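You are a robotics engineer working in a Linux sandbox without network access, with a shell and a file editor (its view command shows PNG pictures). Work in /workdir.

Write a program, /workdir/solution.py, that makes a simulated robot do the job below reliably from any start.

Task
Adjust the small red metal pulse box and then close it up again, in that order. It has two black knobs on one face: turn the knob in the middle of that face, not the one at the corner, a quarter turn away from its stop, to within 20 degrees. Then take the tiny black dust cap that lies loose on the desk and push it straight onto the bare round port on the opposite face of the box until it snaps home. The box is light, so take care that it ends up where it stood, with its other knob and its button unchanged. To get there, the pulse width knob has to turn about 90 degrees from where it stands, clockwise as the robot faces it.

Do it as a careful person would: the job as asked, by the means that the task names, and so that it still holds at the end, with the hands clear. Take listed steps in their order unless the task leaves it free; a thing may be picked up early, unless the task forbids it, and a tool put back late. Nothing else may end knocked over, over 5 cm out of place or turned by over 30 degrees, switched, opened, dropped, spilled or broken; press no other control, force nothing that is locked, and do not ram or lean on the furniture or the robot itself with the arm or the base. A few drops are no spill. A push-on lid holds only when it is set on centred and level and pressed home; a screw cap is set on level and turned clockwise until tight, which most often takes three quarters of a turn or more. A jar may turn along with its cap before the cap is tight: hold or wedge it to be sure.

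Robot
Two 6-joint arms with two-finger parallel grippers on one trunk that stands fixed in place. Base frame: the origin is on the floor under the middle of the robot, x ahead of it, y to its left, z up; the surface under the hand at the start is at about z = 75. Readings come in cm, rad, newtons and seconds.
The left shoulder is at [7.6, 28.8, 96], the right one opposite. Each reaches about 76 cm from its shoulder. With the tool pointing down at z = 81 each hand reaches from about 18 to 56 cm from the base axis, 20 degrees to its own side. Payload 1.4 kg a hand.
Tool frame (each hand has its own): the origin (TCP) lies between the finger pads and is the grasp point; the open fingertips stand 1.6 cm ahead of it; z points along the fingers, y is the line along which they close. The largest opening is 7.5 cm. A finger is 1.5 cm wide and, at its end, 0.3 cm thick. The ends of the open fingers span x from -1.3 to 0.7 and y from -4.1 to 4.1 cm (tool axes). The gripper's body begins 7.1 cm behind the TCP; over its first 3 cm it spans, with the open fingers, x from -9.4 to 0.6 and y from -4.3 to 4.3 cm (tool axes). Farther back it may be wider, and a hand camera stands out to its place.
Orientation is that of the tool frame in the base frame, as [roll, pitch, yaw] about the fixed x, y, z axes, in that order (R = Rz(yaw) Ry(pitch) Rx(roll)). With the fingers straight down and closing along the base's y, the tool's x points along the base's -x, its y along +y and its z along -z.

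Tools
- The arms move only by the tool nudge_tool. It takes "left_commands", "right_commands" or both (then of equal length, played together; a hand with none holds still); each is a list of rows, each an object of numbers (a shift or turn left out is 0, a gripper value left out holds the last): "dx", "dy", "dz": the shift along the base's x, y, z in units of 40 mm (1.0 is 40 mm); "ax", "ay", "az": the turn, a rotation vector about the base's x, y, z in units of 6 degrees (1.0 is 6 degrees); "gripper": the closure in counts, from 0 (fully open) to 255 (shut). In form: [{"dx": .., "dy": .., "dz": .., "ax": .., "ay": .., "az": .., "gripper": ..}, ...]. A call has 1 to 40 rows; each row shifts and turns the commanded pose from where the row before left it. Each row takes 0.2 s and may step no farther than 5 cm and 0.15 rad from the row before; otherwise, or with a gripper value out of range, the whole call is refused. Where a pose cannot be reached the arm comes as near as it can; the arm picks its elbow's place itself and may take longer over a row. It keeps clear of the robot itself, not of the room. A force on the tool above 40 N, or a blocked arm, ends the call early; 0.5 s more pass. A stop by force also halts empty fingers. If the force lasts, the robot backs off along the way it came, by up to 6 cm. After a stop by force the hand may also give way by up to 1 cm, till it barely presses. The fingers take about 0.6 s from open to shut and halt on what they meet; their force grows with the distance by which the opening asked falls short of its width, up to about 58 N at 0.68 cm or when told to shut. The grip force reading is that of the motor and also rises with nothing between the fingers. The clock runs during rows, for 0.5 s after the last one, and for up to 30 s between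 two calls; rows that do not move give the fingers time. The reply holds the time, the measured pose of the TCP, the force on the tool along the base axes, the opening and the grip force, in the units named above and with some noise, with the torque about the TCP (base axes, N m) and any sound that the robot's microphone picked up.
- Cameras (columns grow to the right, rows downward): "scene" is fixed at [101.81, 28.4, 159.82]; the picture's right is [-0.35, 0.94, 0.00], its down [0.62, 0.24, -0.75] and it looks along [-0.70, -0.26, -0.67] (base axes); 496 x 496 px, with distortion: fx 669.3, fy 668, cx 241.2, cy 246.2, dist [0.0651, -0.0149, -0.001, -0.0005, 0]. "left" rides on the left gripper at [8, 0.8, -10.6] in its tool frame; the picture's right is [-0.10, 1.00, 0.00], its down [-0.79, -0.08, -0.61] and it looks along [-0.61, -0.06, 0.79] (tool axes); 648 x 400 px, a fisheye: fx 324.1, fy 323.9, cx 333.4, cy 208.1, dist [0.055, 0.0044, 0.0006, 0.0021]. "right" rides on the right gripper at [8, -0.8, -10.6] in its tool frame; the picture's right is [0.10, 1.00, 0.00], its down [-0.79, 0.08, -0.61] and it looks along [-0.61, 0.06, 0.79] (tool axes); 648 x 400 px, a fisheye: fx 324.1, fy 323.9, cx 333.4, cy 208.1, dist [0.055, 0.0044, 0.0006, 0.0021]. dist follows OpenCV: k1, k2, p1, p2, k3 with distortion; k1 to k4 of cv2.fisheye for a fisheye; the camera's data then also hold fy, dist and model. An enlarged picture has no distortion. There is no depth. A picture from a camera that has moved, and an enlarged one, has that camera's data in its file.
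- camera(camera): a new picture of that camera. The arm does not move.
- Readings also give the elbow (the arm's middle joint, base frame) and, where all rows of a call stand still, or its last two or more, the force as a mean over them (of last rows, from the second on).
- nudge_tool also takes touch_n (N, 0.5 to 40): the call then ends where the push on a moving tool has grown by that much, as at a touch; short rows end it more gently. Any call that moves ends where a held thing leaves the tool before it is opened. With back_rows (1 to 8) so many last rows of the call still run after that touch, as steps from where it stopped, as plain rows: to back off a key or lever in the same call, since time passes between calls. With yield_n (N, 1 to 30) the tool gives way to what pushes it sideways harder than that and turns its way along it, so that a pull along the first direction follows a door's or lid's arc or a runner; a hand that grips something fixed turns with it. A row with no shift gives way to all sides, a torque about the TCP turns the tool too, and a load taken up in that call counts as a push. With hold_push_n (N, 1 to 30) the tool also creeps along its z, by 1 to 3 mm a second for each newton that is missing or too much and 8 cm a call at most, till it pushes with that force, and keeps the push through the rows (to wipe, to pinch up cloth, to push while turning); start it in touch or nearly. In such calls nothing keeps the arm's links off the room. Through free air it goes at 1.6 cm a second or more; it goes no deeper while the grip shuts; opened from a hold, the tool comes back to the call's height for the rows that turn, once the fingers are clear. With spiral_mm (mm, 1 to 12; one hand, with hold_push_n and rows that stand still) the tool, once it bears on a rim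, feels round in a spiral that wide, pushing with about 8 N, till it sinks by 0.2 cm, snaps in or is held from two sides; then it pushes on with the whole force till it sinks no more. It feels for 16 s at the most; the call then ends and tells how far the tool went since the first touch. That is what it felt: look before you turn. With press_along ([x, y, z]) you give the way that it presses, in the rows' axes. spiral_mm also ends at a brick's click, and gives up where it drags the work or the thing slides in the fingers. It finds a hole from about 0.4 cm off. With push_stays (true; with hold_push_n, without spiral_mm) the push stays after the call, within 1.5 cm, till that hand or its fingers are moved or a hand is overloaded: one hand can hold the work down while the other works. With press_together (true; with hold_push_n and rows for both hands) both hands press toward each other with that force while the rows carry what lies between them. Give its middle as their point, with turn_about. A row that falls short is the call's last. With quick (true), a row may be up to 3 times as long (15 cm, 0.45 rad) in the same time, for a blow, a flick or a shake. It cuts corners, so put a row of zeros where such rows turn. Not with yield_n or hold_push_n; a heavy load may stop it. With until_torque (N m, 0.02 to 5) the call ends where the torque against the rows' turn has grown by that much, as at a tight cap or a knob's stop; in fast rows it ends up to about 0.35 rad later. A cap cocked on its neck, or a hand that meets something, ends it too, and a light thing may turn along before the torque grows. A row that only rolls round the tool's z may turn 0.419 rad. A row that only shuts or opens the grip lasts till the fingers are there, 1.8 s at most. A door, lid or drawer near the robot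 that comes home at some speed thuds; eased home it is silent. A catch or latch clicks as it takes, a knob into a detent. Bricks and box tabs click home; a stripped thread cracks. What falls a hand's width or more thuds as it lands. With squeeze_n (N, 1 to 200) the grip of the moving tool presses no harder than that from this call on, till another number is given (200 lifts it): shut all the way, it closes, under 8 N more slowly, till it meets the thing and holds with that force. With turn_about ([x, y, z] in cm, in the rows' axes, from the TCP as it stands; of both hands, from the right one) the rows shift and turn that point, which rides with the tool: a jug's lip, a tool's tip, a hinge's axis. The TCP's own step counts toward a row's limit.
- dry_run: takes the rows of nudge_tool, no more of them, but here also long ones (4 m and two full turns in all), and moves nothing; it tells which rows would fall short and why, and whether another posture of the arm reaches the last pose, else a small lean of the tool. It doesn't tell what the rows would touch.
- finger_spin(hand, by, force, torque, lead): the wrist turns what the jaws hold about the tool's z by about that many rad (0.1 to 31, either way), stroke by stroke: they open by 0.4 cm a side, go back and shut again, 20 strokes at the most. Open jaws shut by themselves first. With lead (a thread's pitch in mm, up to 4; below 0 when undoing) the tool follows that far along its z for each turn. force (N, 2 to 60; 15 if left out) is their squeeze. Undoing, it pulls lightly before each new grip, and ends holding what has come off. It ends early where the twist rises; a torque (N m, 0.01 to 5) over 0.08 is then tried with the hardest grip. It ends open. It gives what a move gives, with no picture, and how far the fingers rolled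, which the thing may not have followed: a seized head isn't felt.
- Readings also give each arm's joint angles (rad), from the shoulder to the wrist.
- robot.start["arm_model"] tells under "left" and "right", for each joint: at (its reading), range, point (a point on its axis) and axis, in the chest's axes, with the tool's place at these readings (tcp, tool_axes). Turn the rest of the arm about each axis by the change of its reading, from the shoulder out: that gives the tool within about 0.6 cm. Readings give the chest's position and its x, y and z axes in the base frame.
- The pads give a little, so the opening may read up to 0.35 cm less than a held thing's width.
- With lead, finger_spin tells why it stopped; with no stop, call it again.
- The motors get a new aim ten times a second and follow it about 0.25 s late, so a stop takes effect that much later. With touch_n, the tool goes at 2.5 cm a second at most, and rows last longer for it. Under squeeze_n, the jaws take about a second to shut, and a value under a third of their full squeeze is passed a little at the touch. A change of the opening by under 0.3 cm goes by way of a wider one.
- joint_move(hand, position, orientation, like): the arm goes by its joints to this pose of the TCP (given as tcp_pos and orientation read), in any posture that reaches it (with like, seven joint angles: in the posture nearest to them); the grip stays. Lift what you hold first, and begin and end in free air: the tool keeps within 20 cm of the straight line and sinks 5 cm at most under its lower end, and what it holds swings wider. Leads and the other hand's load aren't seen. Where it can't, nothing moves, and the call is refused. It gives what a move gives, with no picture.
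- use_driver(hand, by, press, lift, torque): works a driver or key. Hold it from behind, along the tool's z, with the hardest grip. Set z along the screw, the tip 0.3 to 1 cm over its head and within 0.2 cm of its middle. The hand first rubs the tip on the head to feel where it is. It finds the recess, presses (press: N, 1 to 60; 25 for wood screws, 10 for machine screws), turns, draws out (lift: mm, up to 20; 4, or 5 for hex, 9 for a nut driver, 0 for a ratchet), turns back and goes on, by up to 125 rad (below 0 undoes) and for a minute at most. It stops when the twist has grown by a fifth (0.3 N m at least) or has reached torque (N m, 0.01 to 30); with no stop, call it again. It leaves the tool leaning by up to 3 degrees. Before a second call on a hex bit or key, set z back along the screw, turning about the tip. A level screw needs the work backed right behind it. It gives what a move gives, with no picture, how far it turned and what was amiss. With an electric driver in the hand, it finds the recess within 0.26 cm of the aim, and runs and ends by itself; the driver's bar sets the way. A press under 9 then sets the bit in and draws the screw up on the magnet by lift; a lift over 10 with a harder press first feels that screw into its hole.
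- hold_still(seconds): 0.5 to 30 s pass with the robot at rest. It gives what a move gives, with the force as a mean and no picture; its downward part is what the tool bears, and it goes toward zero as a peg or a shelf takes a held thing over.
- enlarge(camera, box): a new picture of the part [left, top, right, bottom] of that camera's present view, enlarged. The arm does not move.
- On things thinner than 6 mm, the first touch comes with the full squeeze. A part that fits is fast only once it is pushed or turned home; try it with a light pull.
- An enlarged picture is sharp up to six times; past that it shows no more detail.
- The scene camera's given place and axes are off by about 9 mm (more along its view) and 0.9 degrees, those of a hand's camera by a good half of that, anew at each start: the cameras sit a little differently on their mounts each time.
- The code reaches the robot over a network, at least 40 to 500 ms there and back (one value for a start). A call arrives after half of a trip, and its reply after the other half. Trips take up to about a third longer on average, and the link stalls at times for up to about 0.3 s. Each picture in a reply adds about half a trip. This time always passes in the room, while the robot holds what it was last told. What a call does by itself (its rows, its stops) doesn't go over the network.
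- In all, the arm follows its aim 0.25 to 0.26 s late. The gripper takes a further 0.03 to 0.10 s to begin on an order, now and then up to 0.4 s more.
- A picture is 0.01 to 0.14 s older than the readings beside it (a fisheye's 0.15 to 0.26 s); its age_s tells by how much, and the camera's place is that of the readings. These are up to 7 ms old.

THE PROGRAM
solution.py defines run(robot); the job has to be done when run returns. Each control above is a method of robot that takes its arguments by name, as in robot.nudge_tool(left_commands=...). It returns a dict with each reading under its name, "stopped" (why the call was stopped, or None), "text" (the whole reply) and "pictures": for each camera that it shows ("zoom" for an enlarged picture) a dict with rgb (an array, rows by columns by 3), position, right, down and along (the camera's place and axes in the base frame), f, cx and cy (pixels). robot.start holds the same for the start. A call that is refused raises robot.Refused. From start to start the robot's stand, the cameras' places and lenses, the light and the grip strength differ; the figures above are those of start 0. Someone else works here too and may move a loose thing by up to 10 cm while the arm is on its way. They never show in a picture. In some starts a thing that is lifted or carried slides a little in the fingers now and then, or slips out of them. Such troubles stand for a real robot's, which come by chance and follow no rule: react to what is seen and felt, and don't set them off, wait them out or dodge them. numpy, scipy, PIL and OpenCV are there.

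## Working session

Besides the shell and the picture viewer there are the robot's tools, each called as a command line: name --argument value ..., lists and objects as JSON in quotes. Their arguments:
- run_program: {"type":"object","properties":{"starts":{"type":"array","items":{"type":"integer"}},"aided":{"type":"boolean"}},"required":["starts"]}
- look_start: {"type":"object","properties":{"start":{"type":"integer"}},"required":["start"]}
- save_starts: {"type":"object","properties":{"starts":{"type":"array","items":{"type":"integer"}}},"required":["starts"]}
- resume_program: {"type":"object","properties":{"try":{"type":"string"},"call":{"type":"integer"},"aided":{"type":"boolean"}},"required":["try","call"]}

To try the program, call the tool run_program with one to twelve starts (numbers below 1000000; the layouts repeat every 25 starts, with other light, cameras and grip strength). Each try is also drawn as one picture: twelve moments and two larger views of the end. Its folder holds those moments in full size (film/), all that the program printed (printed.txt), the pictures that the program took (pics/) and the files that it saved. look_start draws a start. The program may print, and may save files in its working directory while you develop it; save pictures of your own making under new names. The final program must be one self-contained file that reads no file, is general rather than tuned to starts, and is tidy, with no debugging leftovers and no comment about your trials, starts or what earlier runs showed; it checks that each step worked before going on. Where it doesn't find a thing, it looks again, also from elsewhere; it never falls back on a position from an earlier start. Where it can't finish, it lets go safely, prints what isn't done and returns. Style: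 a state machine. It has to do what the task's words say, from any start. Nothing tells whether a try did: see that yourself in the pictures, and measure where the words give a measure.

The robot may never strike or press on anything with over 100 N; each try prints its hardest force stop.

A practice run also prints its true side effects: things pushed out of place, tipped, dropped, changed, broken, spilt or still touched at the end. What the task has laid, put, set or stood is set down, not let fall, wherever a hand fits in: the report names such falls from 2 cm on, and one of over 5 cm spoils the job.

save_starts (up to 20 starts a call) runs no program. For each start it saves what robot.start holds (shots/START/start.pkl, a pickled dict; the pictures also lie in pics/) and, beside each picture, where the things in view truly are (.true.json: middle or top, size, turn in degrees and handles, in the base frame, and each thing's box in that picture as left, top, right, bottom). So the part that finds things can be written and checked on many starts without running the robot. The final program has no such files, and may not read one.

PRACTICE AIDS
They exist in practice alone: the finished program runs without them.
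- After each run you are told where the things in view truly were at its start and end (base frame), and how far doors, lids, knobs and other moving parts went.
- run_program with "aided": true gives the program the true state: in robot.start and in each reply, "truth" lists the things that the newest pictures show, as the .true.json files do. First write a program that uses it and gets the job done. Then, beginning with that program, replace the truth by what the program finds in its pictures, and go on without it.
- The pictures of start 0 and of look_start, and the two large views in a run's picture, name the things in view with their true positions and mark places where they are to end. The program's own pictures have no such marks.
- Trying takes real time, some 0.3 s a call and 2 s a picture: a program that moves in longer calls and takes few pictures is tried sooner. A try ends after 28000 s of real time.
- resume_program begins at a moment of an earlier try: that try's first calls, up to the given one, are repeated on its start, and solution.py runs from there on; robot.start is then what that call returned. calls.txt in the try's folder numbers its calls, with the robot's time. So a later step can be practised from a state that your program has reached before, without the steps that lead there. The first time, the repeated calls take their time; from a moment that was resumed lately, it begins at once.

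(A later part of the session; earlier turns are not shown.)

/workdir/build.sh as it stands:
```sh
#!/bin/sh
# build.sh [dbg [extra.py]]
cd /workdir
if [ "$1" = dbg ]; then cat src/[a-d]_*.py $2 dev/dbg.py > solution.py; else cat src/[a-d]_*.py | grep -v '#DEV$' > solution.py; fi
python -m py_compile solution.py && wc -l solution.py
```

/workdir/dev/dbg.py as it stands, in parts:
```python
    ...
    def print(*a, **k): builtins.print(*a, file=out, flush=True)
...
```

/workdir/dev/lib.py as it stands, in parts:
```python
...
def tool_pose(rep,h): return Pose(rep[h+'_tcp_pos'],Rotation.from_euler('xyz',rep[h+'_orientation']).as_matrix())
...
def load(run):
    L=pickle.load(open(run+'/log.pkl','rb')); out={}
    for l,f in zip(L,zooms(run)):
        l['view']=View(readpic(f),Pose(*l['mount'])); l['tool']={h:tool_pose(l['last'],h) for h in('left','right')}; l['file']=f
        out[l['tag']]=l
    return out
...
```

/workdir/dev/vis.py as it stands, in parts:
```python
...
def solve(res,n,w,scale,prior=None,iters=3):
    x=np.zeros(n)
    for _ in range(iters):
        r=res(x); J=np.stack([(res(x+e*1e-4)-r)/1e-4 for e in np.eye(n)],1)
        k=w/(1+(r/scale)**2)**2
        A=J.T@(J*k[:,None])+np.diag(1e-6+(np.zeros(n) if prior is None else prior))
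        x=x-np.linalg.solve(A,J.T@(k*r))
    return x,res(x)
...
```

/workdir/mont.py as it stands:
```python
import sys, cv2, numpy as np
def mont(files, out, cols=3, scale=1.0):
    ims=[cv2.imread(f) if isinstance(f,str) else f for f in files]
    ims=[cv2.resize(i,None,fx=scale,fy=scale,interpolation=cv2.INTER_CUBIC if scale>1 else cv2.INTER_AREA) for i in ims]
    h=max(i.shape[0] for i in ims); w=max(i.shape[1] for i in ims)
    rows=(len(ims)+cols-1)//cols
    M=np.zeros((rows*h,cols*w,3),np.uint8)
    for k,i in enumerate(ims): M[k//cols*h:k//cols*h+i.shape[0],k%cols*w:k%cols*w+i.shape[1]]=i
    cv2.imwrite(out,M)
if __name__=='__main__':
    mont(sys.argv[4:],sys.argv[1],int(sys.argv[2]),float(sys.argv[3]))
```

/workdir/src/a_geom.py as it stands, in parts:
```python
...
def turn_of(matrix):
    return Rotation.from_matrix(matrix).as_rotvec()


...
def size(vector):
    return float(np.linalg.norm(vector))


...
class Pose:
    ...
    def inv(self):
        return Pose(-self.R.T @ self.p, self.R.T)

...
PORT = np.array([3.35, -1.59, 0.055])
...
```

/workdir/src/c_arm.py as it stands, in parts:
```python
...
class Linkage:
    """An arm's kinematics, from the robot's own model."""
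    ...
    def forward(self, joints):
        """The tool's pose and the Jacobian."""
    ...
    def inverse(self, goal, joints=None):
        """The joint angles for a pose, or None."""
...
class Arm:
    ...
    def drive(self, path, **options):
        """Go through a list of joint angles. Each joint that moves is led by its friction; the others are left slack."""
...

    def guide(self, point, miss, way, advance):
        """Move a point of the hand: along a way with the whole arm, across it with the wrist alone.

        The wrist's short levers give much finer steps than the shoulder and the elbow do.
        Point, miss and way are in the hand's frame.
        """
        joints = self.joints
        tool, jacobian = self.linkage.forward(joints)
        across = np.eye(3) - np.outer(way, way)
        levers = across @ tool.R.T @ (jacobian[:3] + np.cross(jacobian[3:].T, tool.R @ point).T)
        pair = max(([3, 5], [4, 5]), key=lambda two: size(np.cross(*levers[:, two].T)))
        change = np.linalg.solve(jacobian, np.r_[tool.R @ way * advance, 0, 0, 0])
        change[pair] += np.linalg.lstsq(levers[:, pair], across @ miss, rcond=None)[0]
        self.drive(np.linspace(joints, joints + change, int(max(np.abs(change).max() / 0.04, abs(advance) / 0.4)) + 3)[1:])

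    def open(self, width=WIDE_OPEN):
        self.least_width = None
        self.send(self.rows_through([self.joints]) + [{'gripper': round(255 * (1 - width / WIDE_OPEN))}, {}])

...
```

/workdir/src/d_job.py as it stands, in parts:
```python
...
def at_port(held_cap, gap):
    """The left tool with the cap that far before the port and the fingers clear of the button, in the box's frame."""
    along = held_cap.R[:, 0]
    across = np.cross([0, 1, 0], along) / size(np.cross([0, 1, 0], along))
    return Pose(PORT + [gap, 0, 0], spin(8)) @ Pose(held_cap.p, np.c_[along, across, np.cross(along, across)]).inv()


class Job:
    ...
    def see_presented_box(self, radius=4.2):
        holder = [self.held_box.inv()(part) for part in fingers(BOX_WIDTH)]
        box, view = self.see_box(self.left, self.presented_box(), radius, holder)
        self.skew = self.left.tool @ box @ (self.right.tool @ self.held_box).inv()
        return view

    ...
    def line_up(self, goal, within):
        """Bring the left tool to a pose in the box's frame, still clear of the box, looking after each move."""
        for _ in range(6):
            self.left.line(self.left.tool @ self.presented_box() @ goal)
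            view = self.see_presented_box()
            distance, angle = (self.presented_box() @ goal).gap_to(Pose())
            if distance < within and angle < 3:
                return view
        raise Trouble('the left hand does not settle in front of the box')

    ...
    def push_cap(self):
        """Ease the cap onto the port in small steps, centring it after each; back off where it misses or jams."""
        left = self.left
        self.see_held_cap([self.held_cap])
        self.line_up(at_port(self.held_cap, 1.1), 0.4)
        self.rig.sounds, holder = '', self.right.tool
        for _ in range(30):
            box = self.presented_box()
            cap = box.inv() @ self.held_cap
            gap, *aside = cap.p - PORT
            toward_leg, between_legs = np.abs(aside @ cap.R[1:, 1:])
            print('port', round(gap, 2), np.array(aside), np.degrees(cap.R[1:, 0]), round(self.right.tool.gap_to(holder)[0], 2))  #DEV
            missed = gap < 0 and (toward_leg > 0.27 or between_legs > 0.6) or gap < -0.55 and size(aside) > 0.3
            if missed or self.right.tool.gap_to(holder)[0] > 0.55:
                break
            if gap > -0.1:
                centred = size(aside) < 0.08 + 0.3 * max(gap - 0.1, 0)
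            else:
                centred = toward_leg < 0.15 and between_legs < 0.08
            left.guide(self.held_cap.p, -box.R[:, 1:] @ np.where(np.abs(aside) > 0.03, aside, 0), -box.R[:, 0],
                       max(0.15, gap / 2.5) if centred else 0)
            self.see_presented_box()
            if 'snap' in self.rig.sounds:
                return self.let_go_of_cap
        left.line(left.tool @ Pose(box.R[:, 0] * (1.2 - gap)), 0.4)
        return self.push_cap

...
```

```bash
cd /workdir && cat > dev/steps3.py <<'E'
import sys; exec(open('/workdir/dev/lib.py').read())
np.set_printoptions(precision=1,suppress=True,linewidth=200)
PORT_=PORT
def steps(run):
    n=int(run.split('start')[-1]); st=pickle.load(open(f'/workdir/shots/{n}/start.pkl','rb')); lk=Linkage(st,'left')
    L=pickle.load(open(run+'/log.pkl','rb')); cap=None; out=[]
    for l in L:
        f=[x for x in l['fits'] if x[0]=='cap']
        if f and 'see_held_cap' in l['where']:
            m=max(f,key=lambda x:x[3])
            if m[3]>.64: cap=Pose(*m[1:3])
        f=[x for x in l['fits'] if x[0]=='box']
        if not f or 'push_cap' not in l['where']: continue
        box=Pose(*max(f,key=lambda x:x[3])[1:3]); tool=tool_pose(l['last'],'left')
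        q=lk.inverse(tool,np.array(l['last']['left_joint angles'])[lk.MOVING]); c=box.inv()@cap
        gap,*aside=c.p-PORT; tl,bl=np.abs(aside@c.R[1:,1:])
        centred=size(aside)<0.08+0.3*max(gap-.1,0) if gap>-.1 else tl<.15 and bl<.08
        adv=max(.15,gap/2.5) if centred else 0; miss=-box.R[:,1:]@np.where(np.abs(aside)>.03,aside,0); way=-box.R[:,0]
        t,J=lk.forward(q); across=np.eye(3)-np.outer(way,way); lev=t.R.T@(J[:3]+np.cross(J[3:].T,t.R@cap.p).T)
        levers=across@lev; pair=max(([3,5],[4,5]),key=lambda two:size(np.cross(*levers[:,two].T)))
        ch=np.linalg.solve(J,np.r_[t.R@way*adv,0,0,0]); ch[pair]+=np.linalg.lstsq(levers[:,pair],across@miss,rcond=None)[0]
        out.append(dict(tag=l['tag'],q=q,change=ch,adv=adv,at=c.p-PORT,ax=np.degrees(c.R[1:,0]),lev=box.R.T@lev,rot=box.R.T@t.R.T@J[3:],first='line_up' in l['where'],right=np.array(l['last']['right_tcp_pos'])))
    return [(a,b) for a,b in zip(out,out[1:]) if not b['first']]
if __name__=='__main__':
  for run in sorted(glob.glob('/workdir/runs/'+sys.argv[1])):
    S=steps(run); print(run); print(S[0][0]['lev']); print(np.round(S[0][0]['rot']*10,1))
    for a,b in S[:int(sys.argv[2])]:
        print(a['tag'],'at',np.round(a['at']*10,1),'want',a['change']*1e3,'got',(b['q']-a['q'])*1e3,'pred',a['lev']@(b['q']-a['q'])*10,'saw',(b['at']-a['at'])*10)
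E
python dev/steps3.py 020_start7 28; python dev/steps3.py 020_start15 28
```

```text
/workdir/runs/020_start7
[[-17.8 -17.9   4.6   0.3  -2.    0.1]
 [ 47.3  -5.5   8.2   2.8 -19.    0.7]
 [ -2.2 -45.5 -46.9 -22.6  -2.3  -4.5]]
[[-5.7  5.1  5.1  5.1 -0.1  9.4]
 [-2.5 -8.5 -8.5 -8.5 -1.2 -3.4]
 [-7.9 -1.  -1.  -1.   9.9 -0.3]]
112 at [11.2  0.  -1.3] want [  6.1  15.3 -12.   -8.3   3.6 -22. ] got [  7.2  14.7 -17.6  -7.    5.4 -23.9] pred [-4.9 -0.2  3.9] saw [-4.5 -0.2  3.8]
114 at [ 6.7 -0.1  2.5] want [-0.  -0.   0.   0.   1.5 55.1] got [-1.6 -1.4 -0.8  3.1 -0.5 47.3] pred [ 0.5 -0.3 -1.8] saw [-0.1  0.5 -2.1]
116 at [6.6 0.4 0.4] want [ 3.5  9.  -7.3 -4.5  5.  11.9] got [  4.1  10.   -8.2 -11.6  11.   19.4] pred [-3.2 -1.5  0.7] saw [-3.4 -2.1  0.7]
118 at [ 3.2 -1.7  1.1] want [-0.  -0.   0.   0.  -8.1 27.7] got [-0.2 -0.8 -2.   3.8 -9.3 30.9] pred [ 0.3  1.9 -0.8] saw [-0.3  2.5 -1. ]
120 at [3.  0.7 0.1] want [ 2.   5.1 -4.2 -2.5  5.2  0.4] got [-1.6  6.3 -8.5 -8.   4.1  7.5] pred [-1.3 -2.7  2.5] saw [-0.9 -2.3  3.2]
122 at [ 2.1 -1.6  3.2] want [-0.  -0.   0.   0.  -4.8 74.3] got [ 0.8 -1.  -5.2  7.4 -2.5 72.4] pred [-0.1  1.4 -2. ] saw [ 0.1  1.  -2.4]
124 at [ 2.2 -0.6  0.8] want [ 2.   5.1 -4.2 -2.4 -0.4 21.1] got [  1.1   7.1  -7.2 -11.8   1.   27.6] pred [-1.8 -0.6  1.5] saw [-1.6 -0.7  1.9]
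126 at [ 0.5 -1.3  2.8] want [-0.  -0.   0.   0.  -2.5 63.8] got [ 0.2 -0.2 -2.7 -4.6 -3.5 71.7] pred [ 0.1  1.4 -0.7] saw [ 0.2  1.3 -1.2]
128 at [0.7 0.  1.6] want [-0.  -0.   0.   0.   2.9 35.1] got [ 0.2 -1.3 -0.5  2.7  7.3 33. ] pred [ 0.1 -0.7 -1.3] saw [-0.1 -0.7 -1.4]
130 at [ 0.6 -0.6  0.1] want [ 1.9  5.1 -4.2 -2.3 -1.7  3.2] got [ 0.3  4.1 -9.7  1.2 -0.2 -0.9] pred [-1.2 -0.8  2.5] saw [-0.7 -0.6  2.7]
132 at [-0.  -1.3  2.8] want [-0.  -0.   0.   0.  -0.8 66.8] got [-3.  -1.  -2.3  3.3 -1.3 71.5] pred [ 0.9 -0.  -2.1] saw [ 0.2  1.1 -2.2]
134 at [ 0.2 -0.2  0.7] want [ 1.9  5.1 -4.2 -2.3  3.1 17.4] got [  1.7   6.7  -7.9 -10.6   7.5  15.7] pred [-2.1 -1.6  2.2] saw [-1.9 -1.7  2.2]
136 at [-1.7 -1.8  2.9] want [-0.  -0.   0.   0.  -2.  70.9] got [ 1.4 -1.4 -2.8  1.3 -0.8 65.5] pred [ 0.2  2.  -1. ] saw [ 0.2  1.2 -1.3]
138 at [-1.5 -0.6  1.6] want [-0.  -0.   0.   0.   1.5 40. ] got [ 0.5 -0.6 -0.  -1.9  3.7 49.6] pred [ 0.2  0.6 -1.3] saw [ 0.2  0.4 -1.5]
140 at [-1.3 -0.2  0.1] want [ 1.9  5.1 -4.3 -2.1  1.5  1.8] got [-2.6  6.2 -9.8 -1.  -2.6 -1.1] pred [-1.  -1.9  2.1] saw [-1.2 -1.   2.3]
142 at [-2.6 -1.2  2.4] want [-0.  -0.   0.   0.   1.7 62. ] got [ 0.4 -0.6  0.  -8.4  3.3 69.9] pred [ 0.3  1.  -0.6] saw [ 0.2  1.1 -0.7]
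144 at [-2.3 -0.   1.7] want [-0. -0.  0.  0.  6. 43.] got [ 1.6  0.4 -5.   4.7  5.8 38.5] pred [-0.5  0.4 -0.5] saw [-0.1 -0.9 -0.6]
146 at [-2.4 -1.   1.1] want [-0.  -0.   0.   0.  -0.7 29.8] got [ 0.6 -0.4 -0.6 -0.7  3.6 34.4] pred [ 0.1  0.5 -0.7] saw [ 0.3  0.8 -0.6]
148 at [-2.1 -0.2  0.5] want [ 1.9  5.  -4.3 -2.   3.6 15.4] got [ 0.1  8.6 -9.4 -4.1  3.3 19.5] pred [-2.  -1.3  0.6] saw [-1.8 -1.   0.6]
150 at [-3.9 -1.2  1.1] want [-0.  -0.   0.   0.  -1.2 32. ] got [-0.3 -0.5  1.2 -4.9  0.7 37.5] pred [ 0.4  0.8 -0.5] saw [ 0.2  0.8 -0.5]
152 at [-3.7 -0.3  0.6] want [ 1.9  5.  -4.4 -1.9  2.5 18.7] got [ 0.1  3.9 -3.5 -0.9  2.9 22.4] pred [-0.8 -0.3 -0.8] saw [-0.8  0.2 -0.6]
154 at [-4.5 -0.2 -0. ] want [ 1.9  5.  -4.4 -1.9  1.5  1.7] got [-1.   5.3 -4.2 -0.3 -1.5  1.8] pred [-0.9 -0.8 -0.5] saw [-0.9  0.2 -0.5]
156 at [-5.4  0.1 -0.5] want [  1.9   5.   -4.4  -1.9  -0.9 -13. ] got [ 2.9  2.9 -6.5  6.5  1.8 -3.7] pred [-1.3  0.5  0.2] saw [-1.  -0.1  0.2]
158 at [-6.4 -0.  -0.3] want [ 1.9  5.  -4.5 -1.8 -0.  -7.5] got [  1.7   7.3  -4.5  -3.2  -4.  -10.5] pred [-1.8  0.4 -0.3] saw [-1.4  0.1 -0.1]
160 at [-7.9  0.1 -0.5] want [  1.9   5.   -4.5  -1.8  -0.7 -11.6] got [-0.4  5.4 -3.1 -5.1 -5.3 -9.3] pred [-1.1 -0.2  0.4] saw [-0.1  0.1  0. ]
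162 at [-8.   0.2 -0.4] want [  1.9   5.   -4.5  -1.7  -0.5 -10.3] got [ -0.4   7.5  -7.3  -2.4  -5.  -10.4] pred [-1.6 -0.6  0.8] saw [0. 0. 0.]
164 at [-8.   0.2 -0.4] want [ 1.8  5.  -4.6 -1.7 -0.2 -8.8] got [ -1.3   5.6  -6.5   2.   -8.6 -11.2] pred [-0.9 -0.1  0.4] saw [-0.2  0.2  0. ]
166 at [-8.1  0.4 -0.3] want [ 1.9  5.  -4.6 -1.7  1.7 -8.6] got [ 1.   1.4 -1.4 -0.7  1.5 -1.6] pred [-0.6 -0.   0.1] saw [-0. -0. -0.]
/workdir/runs/020_start15
[[-14.3 -17.9   5.9   0.1  -1.7   0. ]
 [ 49.5  -1.4   9.9   3.6 -19.2   0.6]
 [  1.3 -46.9 -47.7 -24.   -2.9  -4.7]]
[[-5.5  4.2  4.2  4.2 -0.1  9.4]
 [-1.4 -9.  -9.  -9.  -1.5 -3.3]
 [-8.2 -1.3 -1.3 -1.3  9.9 -0.4]]
95 at [10.6 -0.9  3.2] want [  4.8  15.2 -12.8  -5.3   1.5  73.9] got [  4.3  14.9 -16.8  -4.2   1.5  69.5] pred [-4.3  0.3 -1.2] saw [-4.6  0.6 -1.1]
97 at [ 6.  -0.3  2.1] want [ 2.7  8.6 -7.4 -2.8  4.3 47. ] got [  3.8  10.5 -10.5  -6.7   6.3  46.3] pred [-3.1 -0.3 -0.6] saw [-3.3  0.1 -1.1]
99 at [ 2.7 -0.2  1.1] want [ 1.6  5.3 -4.7 -1.6  2.6 24. ] got [-0.4  5.5 -9.8  9.1  8.6 26.5] pred [-1.6 -2.2 -1.6] saw [-1.6 -1.8 -1.5]
101 at [ 1.1 -2.  -0.4] want [ -0.   -0.    0.    0.  -10.5  -2.7] got [ 0.7 -0.5 -1.5 -1.4 -5.4  1.2] pred [-0.   1.2  1.4] saw [-0.2  1.   1. ]
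103 at [ 0.9 -1.   0.6] want [-0. -0.  0.  0. -4. 16.] got [ 1.2 -0.1 -1.1  1.4 -0.6 15.9] pred [-0.2  0.8 -0.4] saw [ 0.2  0.3 -0.7]
105 at [ 1.1 -0.7 -0.1] want [ 1.6  5.3 -4.7 -1.6 -2.   3.4] got [-0.7  4.3 -8.  -3.9 -7.1  4. ] pred [-1.1  0.1  2.7] saw [-1.2  0.3  3.1]
107 at [-0.1 -0.4  3. ] want [-0.  -0.   0.   0.   2.4 64.2] got [ 0.9 -0.9 -5.7 -5.7  4.  67.2] pred [-0.3 -0.2  1.3] saw [-0.4 -0.2  0.8]
109 at [-0.4 -0.6  3.8] want [-0.  -0.   0.   0.   3.7 81.7] got [ 1.5 -0.3 -0.3 -8.7  6.7 78. ] pred [-0.2  0.3 -1.3] saw [-0.1  0.3 -1.3]
111 at [-0.6 -0.3  2.4] want [-0.  -0.   0.   0.   5.2 52.9] got [ 2.3 -0.3  1.5 -3.3 11.8 54.2] pred [-0.3 -0.1 -2.4] saw [-0.5  0.5 -2.6]
113 at [-1.1  0.3 -0.2] want [ 1.6  5.3 -4.7 -1.5  1.3  1.3] got [ 2.7  3.2 -3.1 -3.   1.3  2.3] pred [-1.2  0.7  0.6] saw [-0.6 -0.   1. ]
115 at [-1.6  0.2  0.8] want [ 1.6  5.3 -4.7 -1.4  3.3 19.6] got [ 0.7  9.9 -7.7 -3.4  3.  19.5] pred [-2.4 -0.8 -1.1] saw [-2.2 -0.5 -1.3]
117 at [-3.8 -0.3 -0.4] want [ 1.6  5.3 -4.8 -1.4 -1.4 -7.6] got [-0.4  5.3 -8.6  5.2 -5.  -7.9] pred [-1.3 -0.1  0.7] saw [-1.8  0.   0.5]
119 at [-5.7 -0.3  0.1] want [ 1.6  5.3 -4.8 -1.3  1.3  1.2] got [ 1.   5.6 -6.5  2.6 -0.4  0.1] pred [-1.5  0.  -0.2] saw [-1.1 -0.  -0.3]
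121 at [-6.8 -0.3 -0.1] want [ 1.6  5.3 -4.8 -1.3 -0.2  2.1] got [ 1.1  3.4 -3.4 -2.6 -0.2  8.5] pred [-1.   0.3  0.3] saw [-0.9  0.   0.1]
123 at [-7.7 -0.3 -0.1] want [ 1.6  5.3 -4.8 -1.3  1.3  1.2] got [ 0.8  5.2 -4.7 -1.6  0.2  0.7] pred [-1.3 -0.2  0.1] saw [-0.2 -0.   0. ]
125 at [-7.9 -0.3 -0. ] want [ 1.5  5.3 -4.9 -1.2  1.3  1.2] got [-0.5  5.  -6.2  0.7 -2.7  0.9] pred [-1.1 -0.3  0.4] saw [-0.2  0.1 -0. ]
127 at [-8.1 -0.2 -0. ] want [ 1.6  5.3 -4.9 -1.2  1.3  1.2] got [ 0.   2.3 -4.4  2.5 -0.2 -2.7] pred [-0.7 -0.4  0.5] saw [-0.  0. -0.]
129 at [-8.1 -0.1 -0.1] want [ 1.6  5.3 -4.9 -1.2  1.3  1.2] got [ 1.4  4.7 -4.3 -3.7  1.8  2.8] pred [-1.4 -0.2  0.5] saw [ 0.1 -0.1 -0.1]
131 at [-8.  -0.2 -0.1] want [ 1.5  5.3 -5.  -1.1  1.3  1.2] got [-0.2  4.5 -6.2  1.7 -2.   1.1] pred [-1.1 -0.3  0.3] saw [ 0.1 -0.1  0. ]
133 at [-8.  -0.3 -0.1] want [ 1.5  5.2 -5.  -1.   1.3  1.2] got [ 0.4  4.1 -5.  -0.8 -0.6  0.5] pred [-1.1 -0.2  0.5] saw [-0.1  0.1 -0. ]
139 at [ 9.8  3.6 -0.8] want [ -0.   -0.    0.    0.   17.9 -28.8] got [ -1.6  -0.1   0.8  -7.7  13.8 -18.2] pred [ 0.  -3.7  1.9] saw [ 0.  -3.7  1.7]
141 at [ 9.8 -0.1  0.9] want [  4.4  13.9 -12.1  -4.4   4.   22.4] got [  3.8  13.3 -12.4  -0.1   4.5  12.1] pred [-3.8 -0.3 -1. ] saw [-3.  -2.  -0.6]
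143 at [ 6.8 -2.1  0.3] want [ 3.   9.6 -8.5 -2.9 -8.4  9.2] got [  2.5   8.4  -3.2 -13.3  -6.9  13.4] pred [-1.9  1.8  0.3] saw [-1.9  0.7  0.6]
145 at [ 4.9 -1.4  0.9] want [ 2.2  6.9 -6.2 -2.  -4.6 24.5] got [ 0.7  6.4 -4.  -6.9 -2.8 23.2] pred [-1.4  0.3 -0.5] saw [-1.7  0.4 -0.9]
147 at [ 3.2 -1.  -0. ] want [ 1.7  5.3 -4.8 -1.5 -3.7  4.3] got [-0.9  8.9 -3.4 -8.  -3.3 15.9] pred [-1.6 -0.4 -1.4] saw [-1.8  0.3 -1.3]
149 at [ 1.4 -0.7 -1.3] want [ -0.   -0.    0.    0.   -4.7 -25.8] got [  0.3  -1.   -0.4   0.1  -5.3 -21.1] pred [0.2 1.  1.8] saw [-0.   1.   1.6]
151 at [1.4 0.3 0.3] want [ 1.7  5.3 -4.8 -1.5  1.3  1.4] got [ 0.6  8.1 -9.2 -2.   1.4  0.7] pred [-2.1 -1.1  0.9] saw [-1.9 -1.2  1.4]
153 at [-0.5 -0.9  1.7] want [-0.  -0.   0.   0.  -3.4 37. ] got [-1.8 -0.2 -2.3 -1.4 -7.7 33.6] pred [0.3 0.5 0.1] saw [-0.3  1.3 -0.1]
```

```bash
cd /workdir && for s in 15 11 16; do echo == $s; grep -E '^port|seated|Setback|^inspect|heard' runs/020_start$s/out.txt | cut -c1-200| sed -e 's/^ *//'; done | head -130
```

```text
== 15
port 1.06 [-0.09  0.32] [-0.1  -0.41] 0.0
port 0.6 [-0.03  0.21] [-0.25  0.5 ] 0.01
port 0.27 [-0.02  0.11] [-0.25  1.16] 0.04
port 0.11 [-0.2  -0.04] [0.13 1.82] 0.05
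port 0.09 [-0.1   0.06] [-0.18  1.73] 0.05
port 0.11 [-0.07 -0.01] [-0.3   2.06] 0.06
port -0.01 [-0.04  0.3 ] [-0.69  1.68] 0.06
port -0.04 [-0.06  0.38] [-0.74  2.23] 0.07
port -0.06 [-0.03  0.24] [-0.84  3.21] 0.08
port -0.11 [ 0.03 -0.02] [-0.71  4.11] 0.09
port -0.16 [0.02 0.08] [-0.74  3.97] 0.09
port -0.38 [-0.03 -0.04] [-0.8   4.22] 0.1
port -0.57 [-0.03  0.01] [-0.92  4.12] 0.12
port -0.68 [-0.03 -0.01] [-1.    4.16] 0.13
port -0.77 [-0.03 -0.01] [-1.07  4.21] 0.13
port -0.79 [-0.03 -0.  ] [-1.15  4.38] 0.16
port -0.81 [-0.02 -0.  ] [-1.16  4.53] 0.23
port -0.81 [-0.01 -0.01] [-1.15  4.67] 0.32
port -0.8 [-0.02 -0.01] [-1.2   4.85] 0.4
port -0.8 [-0.03 -0.01] [-1.24  5.  ] 0.48
port -0.81 [-0.02 -0.02] [-1.26  5.14] 0.57
port 0.98 [ 0.36 -0.08] [-0.38  0.42] 0.0
port 0.98 [-0.01  0.09] [ 0.58 -0.16] 0.01
port 0.68 [-0.21  0.03] [0.79 0.12] 0.02
port 0.49 [-0.14  0.09] [ 0.36 -0.15] 0.04
port 0.32 [-0.1 -0. ] [ 0.18 -0.06] 0.04
port 0.14 [-0.07 -0.13] [-0.09  0.15] 0.05
port 0.14 [0.03 0.03] [-0.38 -0.33] 0.04
port -0.05 [-0.09  0.17] [-0.32 -0.53] 0.05
port -0.09 [0.04 0.16] [-0.71 -0.17] 0.05
port -0.1 [-0.04  0.04] [-0.62  0.41] 0.06
port -0.23 [-0.05 -0.  ] [-0.69  0.56] 0.06
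port -0.39 [-0.08  0.12] [-0.88  0.41] 0.07
port -0.41 [0.03 0.05] [-1.32  0.95] 0.07
port -0.56 [-0.06  0.05] [-1.28  1.37] 0.08
port -0.61 [-0.06  0.01] [-1.48  1.72] 0.07
.168 t296 l n2 [39.29 -9.36 83.33] F[-2.9, 2.8, 3.2] w0.76 g44.1 q[ 40  37 119 -31  44 -81]   heard: snap
seated [-0.75  0.01 -0.01]
inspect 0.6645254492759705
== 11
port 1.14 [0.05 0.03] [-0.2  -0.17] 0.0
port 0.66 [ 0.01 -0.02] [-0.24 -0.12] 0.01
port 0.31 [-0.05  0.  ] [-0.19 -0.39] 0.02
port 0.07 [-0.04 -0.25] [-0.24 -0.04] 0.02
port 0.08 [-0.15  0.28] [-0.04 -1.62] 0.04
port 0.07 [0.04 0.03] [-0.57 -0.47] 0.04
port -0.1 [-0.04 -0.2 ] [-0.34 -0.18] 0.04
port -0.1 [-0.03 -0.  ] [-0.41 -0.99] 0.07
port -0.36 [-0.01 -0.19] [-0.61 -0.79] 0.08
port -0.37 [-0.02 -0.01] [-0.63 -1.52] 0.09
port -0.53 [-0.06 -0.02] [-0.67 -1.6 ] 0.11
.121 t266 l n2 [39.71 -4.19 81.96] F[-2.3, 0.3, 2.5] w0.76 g43.5 q[  37   34  129  -31   50 -104]   heard: snap
seated [-0.76  0.01  0.03]
inspect 0.7369738817214966
== 16
port 1.03 [-0.02 -0.05] [-0.11  0.15] 0.0
port 0.62 [0.07 0.03] [0.02 0.02] 0.01
port 0.34 [ 0.08 -0.02] [0.25 0.28] 0.02
port 0.23 [0.01 0.03] [0.27 0.14] 0.03
port 0.04 [-0.12  0.06] [0.52 0.32] 0.03
port 0.03 [-0.05  0.02] [0.33 0.47] 0.04
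port 0.0 [-0.08  0.03] [0.27 0.76] 0.08
port -0.0 [-0.06  0.01] [0.28 0.9 ] 0.09
port -0.01 [-0.08 -0.  ] [0.28 1.05] 0.14
port -0.02 [-0.05 -0.01] [0.07 1.08] 0.24
port -0.02 [-0.08 -0.  ] [0.09 1.34] 0.32
port -0.07 [0.04 0.03] [-0.23  1.16] 0.28
port -0.4 [-0.  -0.2] [-0.35  1.4 ] 0.28
port -0.39 [ 0.07 -0.03] [-0.53  0.71] 0.28
.128 t235 l n2 [37.87 -4.53 84.45] F[-3.0, 1.3, 3.5] w0.76 g34.6 q[ 40  29 137 -44  54 -91]   heard: snap
seated [-0.79  0.03 -0.01]
inspect 0.7012009620666504
```

```bash
cd /workdir && cp -r src src_v3 && python - <<'E'
import re
p='src/c_arm.py'; s=open(p).read()
old=s[s.index("    def guide("):s.index("    def open(")]
new='''    def guide(self, point, miss, way, advance, twist=(0, 0, 0)):
        """Move a point of the hand: along a way and about itself with the whole arm, across the way with the wrist alone.

        The wrist's short levers give much finer steps than the shoulder and the elbow do.
        Point, miss, way and twist are in the hand's frame.
        """
        joints = self.joints
        tool, jacobian = self.linkage.forward(joints)
        turns = tool.R.T @ jacobian[3:]
        shifts = tool.R.T @ jacobian[:3] + np.cross(turns.T, point).T
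        across = np.eye(3) - np.outer(way, way)
        levers = across @ shifts
        pair = max(([3, 5], [4, 5]), key=lambda two: size(np.cross(*levers[:, two].T)))
        change = np.linalg.solve(np.r_[shifts, turns], np.r_[way * advance, twist])
        change[pair] += np.linalg.lstsq(levers[:, pair], across @ miss, rcond=None)[0]
        self.drive(np.linspace(joints, joints + change, int(max(np.abs(change).max() / 0.04, abs(advance) / 0.4)) + 3)[1:])

'''
s=s.replace(old,new); open(p,'w').write(s)
p='src/d_job.py'; s=open(p).read()
old=s[s.index("            left.guide(self.held_cap.p"):s.index("            self.see_presented_box()\n            if 'snap'")]
new='''            twist = turn_of((box @ at_port(self.held_cap, 0)).R)
            advance, twist = (max(0.15, gap / 2.5), twist * min(0.7, 0.06 / size(twist))) if centred else (0, 0 * twist)
            left.guide(self.held_cap.p, -box.R[:, 1:] @ np.where(np.abs(aside) > 0.03, aside, 0), -box.R[:, 0], advance, twist)
'''
s=s.replace(old,new); open(p,'w').write(s)
E
./build.sh dbg
```

```text
1129 solution.py
```

run_program --starts '[7,15,17,19,20,21]' --aided true

```text
start 7: the program ran to its end; ended at 252 s after 133 calls; force stops 0; side effects: none; picture: runs/021_start7/film.png
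truly, at the start (base frame, cm): pulse width knob middle [35.8, -13.0, 76.2], turned to 0.0 degrees (shut 0.0, open 270.0); pulse box fibre port middle [41.3, -14.8, 76.2], turned 90.0 degrees; gate transformer board middle [37.9, -5.7, 76.4], turned -5.0 degrees; green plug middle [44.0, 0.9, 75.3], turned -143.0 degrees; transformer wire middle [42.6, -3.5, 75.3]; transformer wire middle [42.8, -3.6, 75.3]; driver dust cap middle [46.0, -3.8, 75.8], turned -89.0 degrees; pulse rate knob middle [35.9, -11.4, 76.2], turned to 0.0 degrees (shut 0.0, open 270.0); driver board middle [49.5, -4.0, 76.0], turned 1.0 degrees; pulse box dust cap middle [52.0, 5.0, 75.5], turned 180.0 degrees; red pulse box middle [38.5, -13.1, 76.1], turned 0.0 degrees; 4A gate lead plug middle [54.8, -4.7, 75.3], turned 160.0 degrees; 3A gate lead plug middle [55.3, -6.0, 75.3], turned 137.0 degrees; 2A gate lead plug middle [57.3, -6.3, 75.3], turned -38.0 degrees; 1A gate lead plug middle [57.1, -8.0, 75.3], turned 155.0 degrees; audio jack plug middle [57.9, -8.5, 76.0], turned -5.0 degrees
truly, at the end (base frame, cm): pulse width knob middle [35.9, -13.1, 76.2], turned to 91.5 degrees (shut 0.0, open 270.0); pulse box fibre port middle [41.4, -14.8, 76.2], turned 90.0 degrees; pulse box power button middle [41.1, -13.5, 76.2], slid to -0.0 (shut 0.0, open 0.2); red pulse box middle [38.6, -13.1, 76.1], turned 0.0 degrees; pulse box dust cap middle [41.8, -14.8, 76.2], turned -90.0 degrees; pulse rate knob middle [35.9, -11.4, 76.2], turned to 0.0 degrees (shut 0.0, open 270.0); gate transformer board middle [37.9, -5.7, 76.4], turned -5.0 degrees; transformer wire middle [42.8, -3.6, 75.3]; transformer wire middle [42.6, -3.5, 75.3]; driver dust cap middle [46.0, -3.8, 75.8], turned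 -89.0 degrees; driver board middle [49.5, -4.0, 76.0], turned 1.0 degrees; green plug middle [44.0, 0.9, 75.3], turned -143.0 degrees; 3A gate lead plug middle [55.3, -6.0, 75.3], turned 137.0 degrees; 4A gate lead plug middle [54.8, -4.7, 75.3], turned 160.0 degrees; 1A gate lead plug middle [57.1, -8.0, 75.3], turned 155.0 degrees; audio jack plug middle [57.9, -8.5, 76.0], turned -5.0 degrees
truly, parts that move: pulse width knob turns from 0 (shut) to 270 (open) degrees: 0 at the start, 0 to 91.5 on the way, 91.5 at the end; pulse rate knob turns from 0 (shut) to 270 (open) degrees: 0 at the start, 0 to 0 on the way, 0 at the end; pulse box power button slides from 0 (shut) to 2 (open) mm: -0 at the start, -0 to -0 on the way, -0 at the end

start 15: the program ran to its end; ended at 263 s after 136 calls; force stops 0; side effects: none; picture: runs/021_start15/film.png
truly, at the start (base frame, cm): pulse width knob middle [35.8, -13.0, 76.2], turned to 0.0 degrees (shut 0.0, open 270.0); pulse box fibre port middle [41.3, -14.8, 76.2], turned 90.0 degrees; red pulse box middle [38.5, -13.1, 76.1], turned 0.0 degrees; pulse rate knob middle [35.9, -11.4, 76.2], turned to 0.0 degrees (shut 0.0, open 270.0); gate transformer board middle [37.9, -5.7, 76.4], turned -5.0 degrees; transformer wire middle [42.8, -3.6, 75.3]; transformer wire middle [42.6, -3.5, 75.3]; driver dust cap middle [46.0, -3.8, 75.8], turned -89.0 degrees; driver board middle [49.5, -4.0, 76.0], turned 1.0 degrees; green plug middle [44.0, 0.9, 75.3], turned -143.0 degrees; 3A gate lead plug middle [55.3, -6.0, 75.3], turned 137.0 degrees; audio jack plug middle [57.9, -8.5, 76.0], turned -5.0 degrees; white phono tail middle [59.4, -12.6, 75.5]; 1A gate lead plug middle [57.1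, -8.0, 75.3], turned 155.0 degrees; 4A gate lead plug middle [54.8, -4.7, 75.3], turned 160.0 degrees; red phono tail middle [59.6, -12.4, 75.5]
truly, at the end (base frame, cm): pulse width knob middle [35.7, -13.1, 76.2], turned to 89.6 degrees (shut 0.0, open 270.0); pulse box fibre port middle [41.2, -14.8, 76.2], turned 90.0 degrees; pulse box power button middle [40.9, -13.5, 76.2], slid to -0.0 (shut 0.0, open 0.2); red pulse box middle [38.4, -13.1, 76.1], turned 0.0 degrees; pulse box dust cap middle [41.6, -14.8, 76.2], turned -90.0 degrees; pulse rate knob middle [35.7, -11.5, 76.2], turned to 0.0 degrees (shut 0.0, open 270.0); gate transformer board middle [37.9, -5.7, 76.4], turned -5.0 degrees; transformer wire middle [42.8, -3.6, 75.3]; transformer wire middle [42.6, -3.5, 75.3]; driver dust cap middle [46.0, -3.8, 75.8], turned -89.0 degrees; driver board middle [49.5, -4.0, 76.0], turned 1.0 degrees; green plug middle [44.0, 0.9, 75.3], turned -143.0 degrees; 3A gate lead plug middle [55.3, -6.0, 75.3], turned 137.0 degrees; 4A gate lead plug middle [54.8, -4.7, 75.3], turned 160.0 degrees; 1A gate lead plug middle [57.1, -8.0, 75.3], turned 155.0 degrees; audio jack plug middle [57.9, -8.5, 76.0], turned -5.0 degrees
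truly, parts that move: pulse width knob turns from 0 (shut) to 270 (open) degrees: 0 at the start, 0 to 89.6 on the way, 89.6 at the end; pulse rate knob turns from 0 (shut) to 270 (open) degrees: 0 at the start, 0 to 0 on the way, 0 at the end; pulse box power button slides from 0 (shut) to 2 (open) mm: -0 at the start, -0 to -0 on the way, -0 at the end

start 17: the program ran to its end; ended at 290 s after 153 calls; force stops 0; side effects: none; picture: runs/021_start17/film.png
truly, at the start (base frame, cm): pulse width knob middle [35.8, -8.0, 76.2], turned to 0.0 degrees (shut 0.0, open 270.0); pulse box fibre port middle [41.3, -9.8, 76.2], turned 90.0 degrees; green plug middle [44.0, 5.9, 75.3], turned -143.0 degrees; red pulse box middle [38.5, -8.1, 76.1], turned 0.0 degrees; pulse rate knob middle [35.9, -6.4, 76.2], turned to 0.0 degrees (shut 0.0, open 270.0); transformer wire middle [42.6, 1.5, 75.3]; transformer wire middle [42.8, 1.4, 75.3]; gate transformer board middle [37.9, -0.7, 76.4], turned -5.0 degrees; pulse box dust cap middle [52.0, 10.0, 75.5], turned 180.0 degrees; driver dust cap middle [46.0, 1.2, 75.8], turned -89.0 degrees; driver board middle [49.5, 1.0, 76.0], turned 1.0 degrees; 4A gate lead plug middle [54.8, 0.3, 75.3], turned 160.0 degrees; 3A gate lead plug middle [55.3, -1.0, 75.3], turned 137.0 degrees; 2A gate lead plug middle [57.3, -1.3, 75.3], turned -38.0 degrees; white phono tail middle [59.4, -7.6, 75.5]; audio jack plug middle [57.9, -3.5, 76.0], turned -5.0 degrees
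truly, at the end (base frame, cm): pulse width knob middle [35.6, -8.1, 76.2], turned to 89.7 degrees (shut 0.0, open 270.0); pulse box fibre port middle [41.1, -9.8, 76.2], turned 90.0 degrees; pulse box power button middle [40.7, -8.6, 76.2], slid to -0.0 (shut 0.0, open 0.2); pulse box dust cap middle [41.5, -9.8, 76.2], turned -90.0 degrees; red pulse box middle [38.3, -8.2, 76.1], turned 0.0 degrees; pulse rate knob middle [35.6, -6.5, 76.2], turned to 0.0 degrees (shut 0.0, open 270.0); gate transformer board middle [37.9, -0.7, 76.4], turned -5.0 degrees; transformer wire middle [42.8, 1.4, 75.3]; transformer wire middle [42.6, 1.5, 75.3]; driver dust cap middle [46.0, 1.2, 75.8], turned -89.0 degrees; driver board middle [49.5, 1.0, 76.0], turned 1.0 degrees; green plug middle [44.0, 5.9, 75.3], turned -143.0 degrees; 3A gate lead plug middle [55.3, -1.0, 75.3], turned 137.0 degrees; 4A gate lead plug middle [54.8, 0.3, 75.3], turned 160.0 degrees; 1A gate lead plug middle [57.1, -3.0, 75.3], turned 155.0 degrees; audio jack plug middle [57.9, -3.5, 76.0], turned -5.0 degrees
truly, parts that move: pulse width knob turns from 0 (shut) to 270 (open) degrees: 0 at the start, 0 to 89.7 on the way, 89.7 at the end; pulse rate knob turns from 0 (shut) to 270 (open) degrees: 0 at the start, 0 to 0 on the way, 0 at the end; pulse box power button slides from 0 (shut) to 2 (open) mm: -0 at the start, -0 to -0 on the way, -0 at the end; phase switch slides from 0 (shut) to 2 (open) mm: 0 at the start, 0 to 0 on the way, 0 at the end

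start 19: the program ran to its end; ended at 284 s after 137 calls; force stops 0; side effects: none; picture: runs/021_start19/film.png
truly, at the start (base frame, cm): pulse width knob middle [35.8, -8.0, 76.2], turned to 0.0 degrees (shut 0.0, open 270.0); pulse box fibre port middle [41.3, -9.8, 76.2], turned 90.0 degrees; red pulse box middle [38.5, -8.1, 76.1], turned 0.0 degrees; pulse box power button middle [41.0, -8.5, 76.2], slid to -0.0 (shut 0.0, open 0.2); pulse rate knob middle [35.9, -6.4, 76.2], turned to 0.0 degrees (shut 0.0, open 270.0); gate transformer board middle [37.9, -0.7, 76.4], turned -5.0 degrees; transformer wire middle [42.8, 1.4, 75.3]; transformer wire middle [42.6, 1.5, 75.3]; driver dust cap middle [46.0, 1.2, 75.8], turned -89.0 degrees; driver board middle [49.5, 1.0, 76.0], turned 1.0 degrees; green plug middle [44.0, 5.9, 75.3], turned -143.0 degrees; black twist tie middle [58.5, -8.1, 75.5]; 3A gate lead plug middle [55.3, -1.0, 75.3], turned 137.0 degrees; white phono tail middle [59.4, -7.6, 75.5]; audio jack plug middle [57.9, -3.5, 76.0], turned -5.0 degrees; 1A gate lead plug middle [57.1, -3.0, 75.3], turned 155.0 degrees
truly, at the end (base frame, cm): pulse width knob middle [35.9, -8.0, 76.2], turned to 90.1 degrees (shut 0.0, open 270.0); pulse box fibre port middle [41.4, -9.7, 76.2], turned 90.0 degrees; pulse box power button middle [41.1, -8.5, 76.2], slid to -0.0 (shut 0.0, open 0.2); red pulse box middle [38.6, -8.1, 76.1], turned 0.0 degrees; pulse box dust cap middle [41.8, -9.7, 76.2], turned -90.0 degrees; pulse rate knob middle [35.9, -6.4, 76.2], turned to 0.0 degrees (shut 0.0, open 270.0); gate transformer board middle [37.9, -0.7, 76.4], turned -5.0 degrees; transformer wire middle [42.8, 1.4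, 75.3]; transformer wire middle [42.6, 1.5, 75.3]; driver dust cap middle [46.0, 1.2, 75.8], turned -89.0 degrees; driver board middle [49.5, 1.0, 76.0], turned 1.0 degrees; green plug middle [44.0, 5.9, 75.3], turned -143.0 degrees; 3A gate lead plug middle [55.3, -1.0, 75.3], turned 137.0 degrees; 4A gate lead plug middle [54.8, 0.3, 75.3], turned 160.0 degrees; 1A gate lead plug middle [57.1, -3.0, 75.3], turned 155.0 degrees; audio jack plug middle [57.9, -3.5, 76.0], turned -5.0 degrees
truly, parts that move: pulse width knob turns from 0 (shut) to 270 (open) degrees: 0 at the start, 0 to 90.1 on the way, 90.1 at the end; pulse box power button slides from 0 (shut) to 2 (open) mm: -0 at the start, -0 to -0 on the way, -0 at the end; pulse rate knob turns from 0 (shut) to 270 (open) degrees: 0 at the start, 0 to 0 on the way, 0 at the end

start 20: the program ran to its end; ended at 312 s after 174 calls; force stops 0; side effects: none; picture: runs/021_start20/film.png
truly, at the start (base frame, cm): pulse width knob middle [35.8, -8.0, 76.2], turned to 0.0 degrees (shut 0.0, open 270.0); pulse box fibre port middle [41.3, -9.8, 76.2], turned 90.0 degrees; red pulse box middle [38.5, -8.1, 76.1], turned 0.0 degrees; pulse box power button middle [41.0, -8.5, 76.2], slid to -0.0 (shut 0.0, open 0.2); pulse rate knob middle [35.9, -6.4, 76.2], turned to 0.0 degrees (shut 0.0, open 270.0); gate transformer board middle [37.9, -0.7, 76.4], turned -5.0 degrees; transformer wire middle [42.6, 1.5, 75.3]; green plug middle [44.0, 5.9, 75.3], turned -143.0 degrees; transformer wire middle [42.8, 1.4, 75.3]; driver dust cap middle [46.0, 1.2, 75.8], turned -89.0 degrees; driver board middle [49.5, 1.0, 76.0], turned 1.0 degrees; black twist tie middle [58.5, -8.1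, 75.5]; pulse box dust cap middle [52.0, 10.0, 75.5], turned 180.0 degrees; yellow-ringed fibre plug's bayonet sleeve middle [61.2, -12.6, 75.9], turned to 0.0 degrees (shut 90.0, open 0.0); white phono tail middle [59.4, -7.6, 75.5]; red phono tail middle [59.6, -7.4, 75.5]
truly, at the end (base frame, cm): pulse width knob middle [35.8, -8.2, 76.2], turned to 90.3 degrees (shut 0.0, open 270.0); pulse box fibre port middle [41.3, -9.9, 76.2], turned 90.0 degrees; pulse box power button middle [41.0, -8.6, 76.2], slid to -0.0 (shut 0.0, open 0.2); pulse box dust cap middle [41.7, -9.9, 76.2], turned -90.0 degrees; red pulse box middle [38.5, -8.2, 76.1], turned 0.0 degrees; pulse rate knob middle [35.8, -6.5, 76.2], turned to 0.0 degrees (shut 0.0, open 270.0); gate transformer board middle [37.9, -0.7, 76.4], turned -5.0 degrees; transformer wire middle [42.8, 1.4, 75.3]; transformer wire middle [42.6, 1.5, 75.3]; driver dust cap middle [46.0, 1.2, 75.8], turned -89.0 degrees; driver board middle [49.5, 1.0, 76.0], turned 1.0 degrees; green plug middle [44.0, 5.9, 75.3], turned -143.0 degrees; 3A gate lead plug middle [55.3, -1.0, 75.3], turned 137.0 degrees; 4A gate lead plug middle [54.8, 0.3, 75.3], turned 160.0 degrees; 1A gate lead plug middle [57.1, -3.0, 75.3], turned 155.0 degrees; audio jack plug middle [57.9, -3.5, 76.0], turned -5.0 degrees
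truly, parts that move: pulse width knob turns from 0 (shut) to 270 (open) degrees: 0 at the start, 0 to 90.3 on the way, 90.3 at the end; pulse box power button slides from 0 (shut) to 2 (open) mm: -0 at the start, -0 to -0 on the way, -0 at the end; pulse rate knob turns from 0 (shut) to 270 (open) degrees: 0 at the start, 0 to 0 on the way, 0 at the end; yellow-ringed fibre plug's bayonet sleeve turns from 90 (shut) to 0 (open) degrees: 0 at the start, 0 to 0 on the way, 0 at the end; phase switch slides from 0 (shut) to 2 (open) mm: 0 at the start, 0 to 0 on the way, 0 at the end

start 21: the program ran to its end; ended at 285 s after 155 calls; force stops 0; side effects: none; picture: runs/021_start21/film.png
truly, at the start (base frame, cm): pulse width knob middle [35.8, -8.0, 76.2], turned to 0.0 degrees (shut 0.0, open 270.0); pulse box fibre port middle [41.3, -9.8, 76.2], turned 90.0 degrees; red pulse box middle [38.5, -8.1, 76.1], turned 0.0 degrees; pulse rate knob middle [35.9, -6.4, 76.2], turned to 0.0 degrees (shut 0.0, open 270.0); gate transformer board middle [37.9, -0.7, 76.4], turned -5.0 degrees; green plug middle [44.0, 5.9, 75.3], turned -143.0 degrees; transformer wire middle [42.6, 1.5, 75.3]; transformer wire middle [42.8, 1.4, 75.3]; driver dust cap middle [46.0, 1.2, 75.8], turned -89.0 degrees; pulse box dust cap middle [52.0, 10.0, 75.5], turned 180.0 degrees; driver board middle [49.5, 1.0, 76.0], turned 1.0 degrees; black twist tie middle [58.5, -8.1, 75.5]; 4A gate lead plug middle [54.8, 0.3, 75.3], turned 160.0 degrees; yellow-ringed fibre plug's bayonet sleeve middle [61.2, -12.6, 75.9], turned to 0.0 degrees (shut 90.0, open 0.0); white phono tail middle [59.4, -7.6, 75.5]; 3A gate lead plug middle [55.3, -1.0, 75.3], turned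 137.0 degrees
truly, at the end (base frame, cm): pulse width knob middle [35.8, -8.2, 76.2], turned to 88.9 degrees (shut 0.0, open 270.0); pulse box fibre port middle [41.3, -10.0, 76.2], turned 89.0 degrees; pulse box power button middle [41.0, -8.7, 76.2], slid to -0.0 (shut 0.0, open 0.2); pulse box dust cap middle [41.7, -10.0, 76.2], turned -91.0 degrees; red pulse box middle [38.5, -8.3, 76.1], turned -1.0 degrees; pulse rate knob middle [35.8, -6.6, 76.2], turned to 0.0 degrees (shut 0.0, open 270.0); gate transformer board middle [37.9, -0.7, 76.4], turned -5.0 degrees; transformer wire middle [42.8, 1.4, 75.3]; transformer wire middle [42.6, 1.5, 75.3]; driver dust cap middle [46.0, 1.2, 75.8], turned -89.0 degrees; driver board middle [49.5, 1.0, 76.0], turned 1.0 degrees; green plug middle [44.0, 5.9, 75.3], turned -143.0 degrees; 3A gate lead plug middle [55.3, -1.0, 75.3], turned 137.0 degrees; 4A gate lead plug middle [54.8, 0.3, 75.3], turned 160.0 degrees; 1A gate lead plug middle [57.1, -3.0, 75.3], turned 155.0 degrees; audio jack plug middle [57.9, -3.5, 76.0], turned -5.0 degrees
truly, parts that move: pulse width knob turns from 0 (shut) to 270 (open) degrees: 0 at the start, 0 to 88.9 on the way, 88.9 at the end; pulse rate knob turns from 0 (shut) to 270 (open) degrees: 0 at the start, 0 to 0 on the way, 0 at the end; yellow-ringed fibre plug's bayonet sleeve turns from 90 (shut) to 0 (open) degrees: 0 at the start, 0 to 0 on the way, 0 at the end; pulse box power button slides from 0 (shut) to 2 (open) mm: -0 at the start, -0 to -0 on the way, -0 at the end
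```

```bash
cd /workdir && for d in runs/021_*; do echo "== $d  steps $(grep -c '^port' $d/out.txt) attempts $(grep -c 'push_cap/see_held_cap' $d/out.txt) maxtilt $(grep '^port' $d/out.txt | sed -e 's/.*\[\(.*\)\].*/\1/' | awk '{t=sqrt($1*$1+$2*$2); if(t>m)m=t} END{print m}') shove $(grep '^port' $d/out.txt | awk '{if($NF>m)m=$NF} END{print m}')"; grep -E 'seated|Setback|^inspect|^put' $d/out.txt | tr '\n' ';'; echo; done; grep -E '^port' runs/021_start20/out.txt
```

```text
== runs/021_start15  steps 12 attempts 1 maxtilt 0.68352 shove 0.12
put 0.2 0.8;seated [-0.78  0.   -0.01];put 0.13 0.8;inspect 0.6594729423522949;
== runs/021_start17  steps 15 attempts 1 maxtilt 1.52201 shove 0.13
put 0.13 0.1;seated [-0.75 -0.01 -0.  ];put 0.18 0.8;inspect 0.66066974401474;
== runs/021_start19  steps 14 attempts 1 maxtilt 1.23146 shove 0.07
put 0.17 0.8;seated [-0.78  0.01  0.  ];put 0.28 0.7;inspect 0.8035714030265808;
== runs/021_start20  steps 10 attempts 1 maxtilt 1.17209 shove 0.07
put 0.19 0.3;Setback: the right hand lost what it held.;seated [-0.76 -0.01  0.  ];Setback: the right hand lost what it held.;put 0.1 0.1;inspect 0.6977945566177368;
== runs/021_start21  steps 24 attempts 1 maxtilt 6.04665 shove 0.14
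put 0.22 0.6;seated [-0.76  0.01 -0.03];put 0.1 0.4;inspect 0.7580645084381104;
== runs/021_start7  steps 10 attempts 1 maxtilt 2.23946 shove 0.04
put 0.15 0.7;seated [-0.67 -0.07  0.02];put 0.24 0.9;inspect 0.6745432019233704;
port 1.13 [-0.07 -0.06] [-0.06 -0.05] 0.0
port 0.57 [0.09 0.03] [-0.27 -0.2 ] 0.02
port 0.23 [0.09 0.02] [-0.04 -0.06] 0.02
port 0.03 [-0.19  0.13] [0.55 0.09] 0.01
port 0.02 [-0.18  0.14] [0.56 0.47] 0.03
port 0.03 [ 0.01 -0.07] [0.07 1.17] 0.03
port -0.11 [ 0.05 -0.01] [-0.13  0.16] 0.03
port -0.35 [0.04 0.01] [-0.03  0.05] 0.05
port -0.54 [-0.05  0.04] [0.31 0.02] 0.06
port -0.68 [ 0.05 -0.01] [0.01 0.02] 0.07
```

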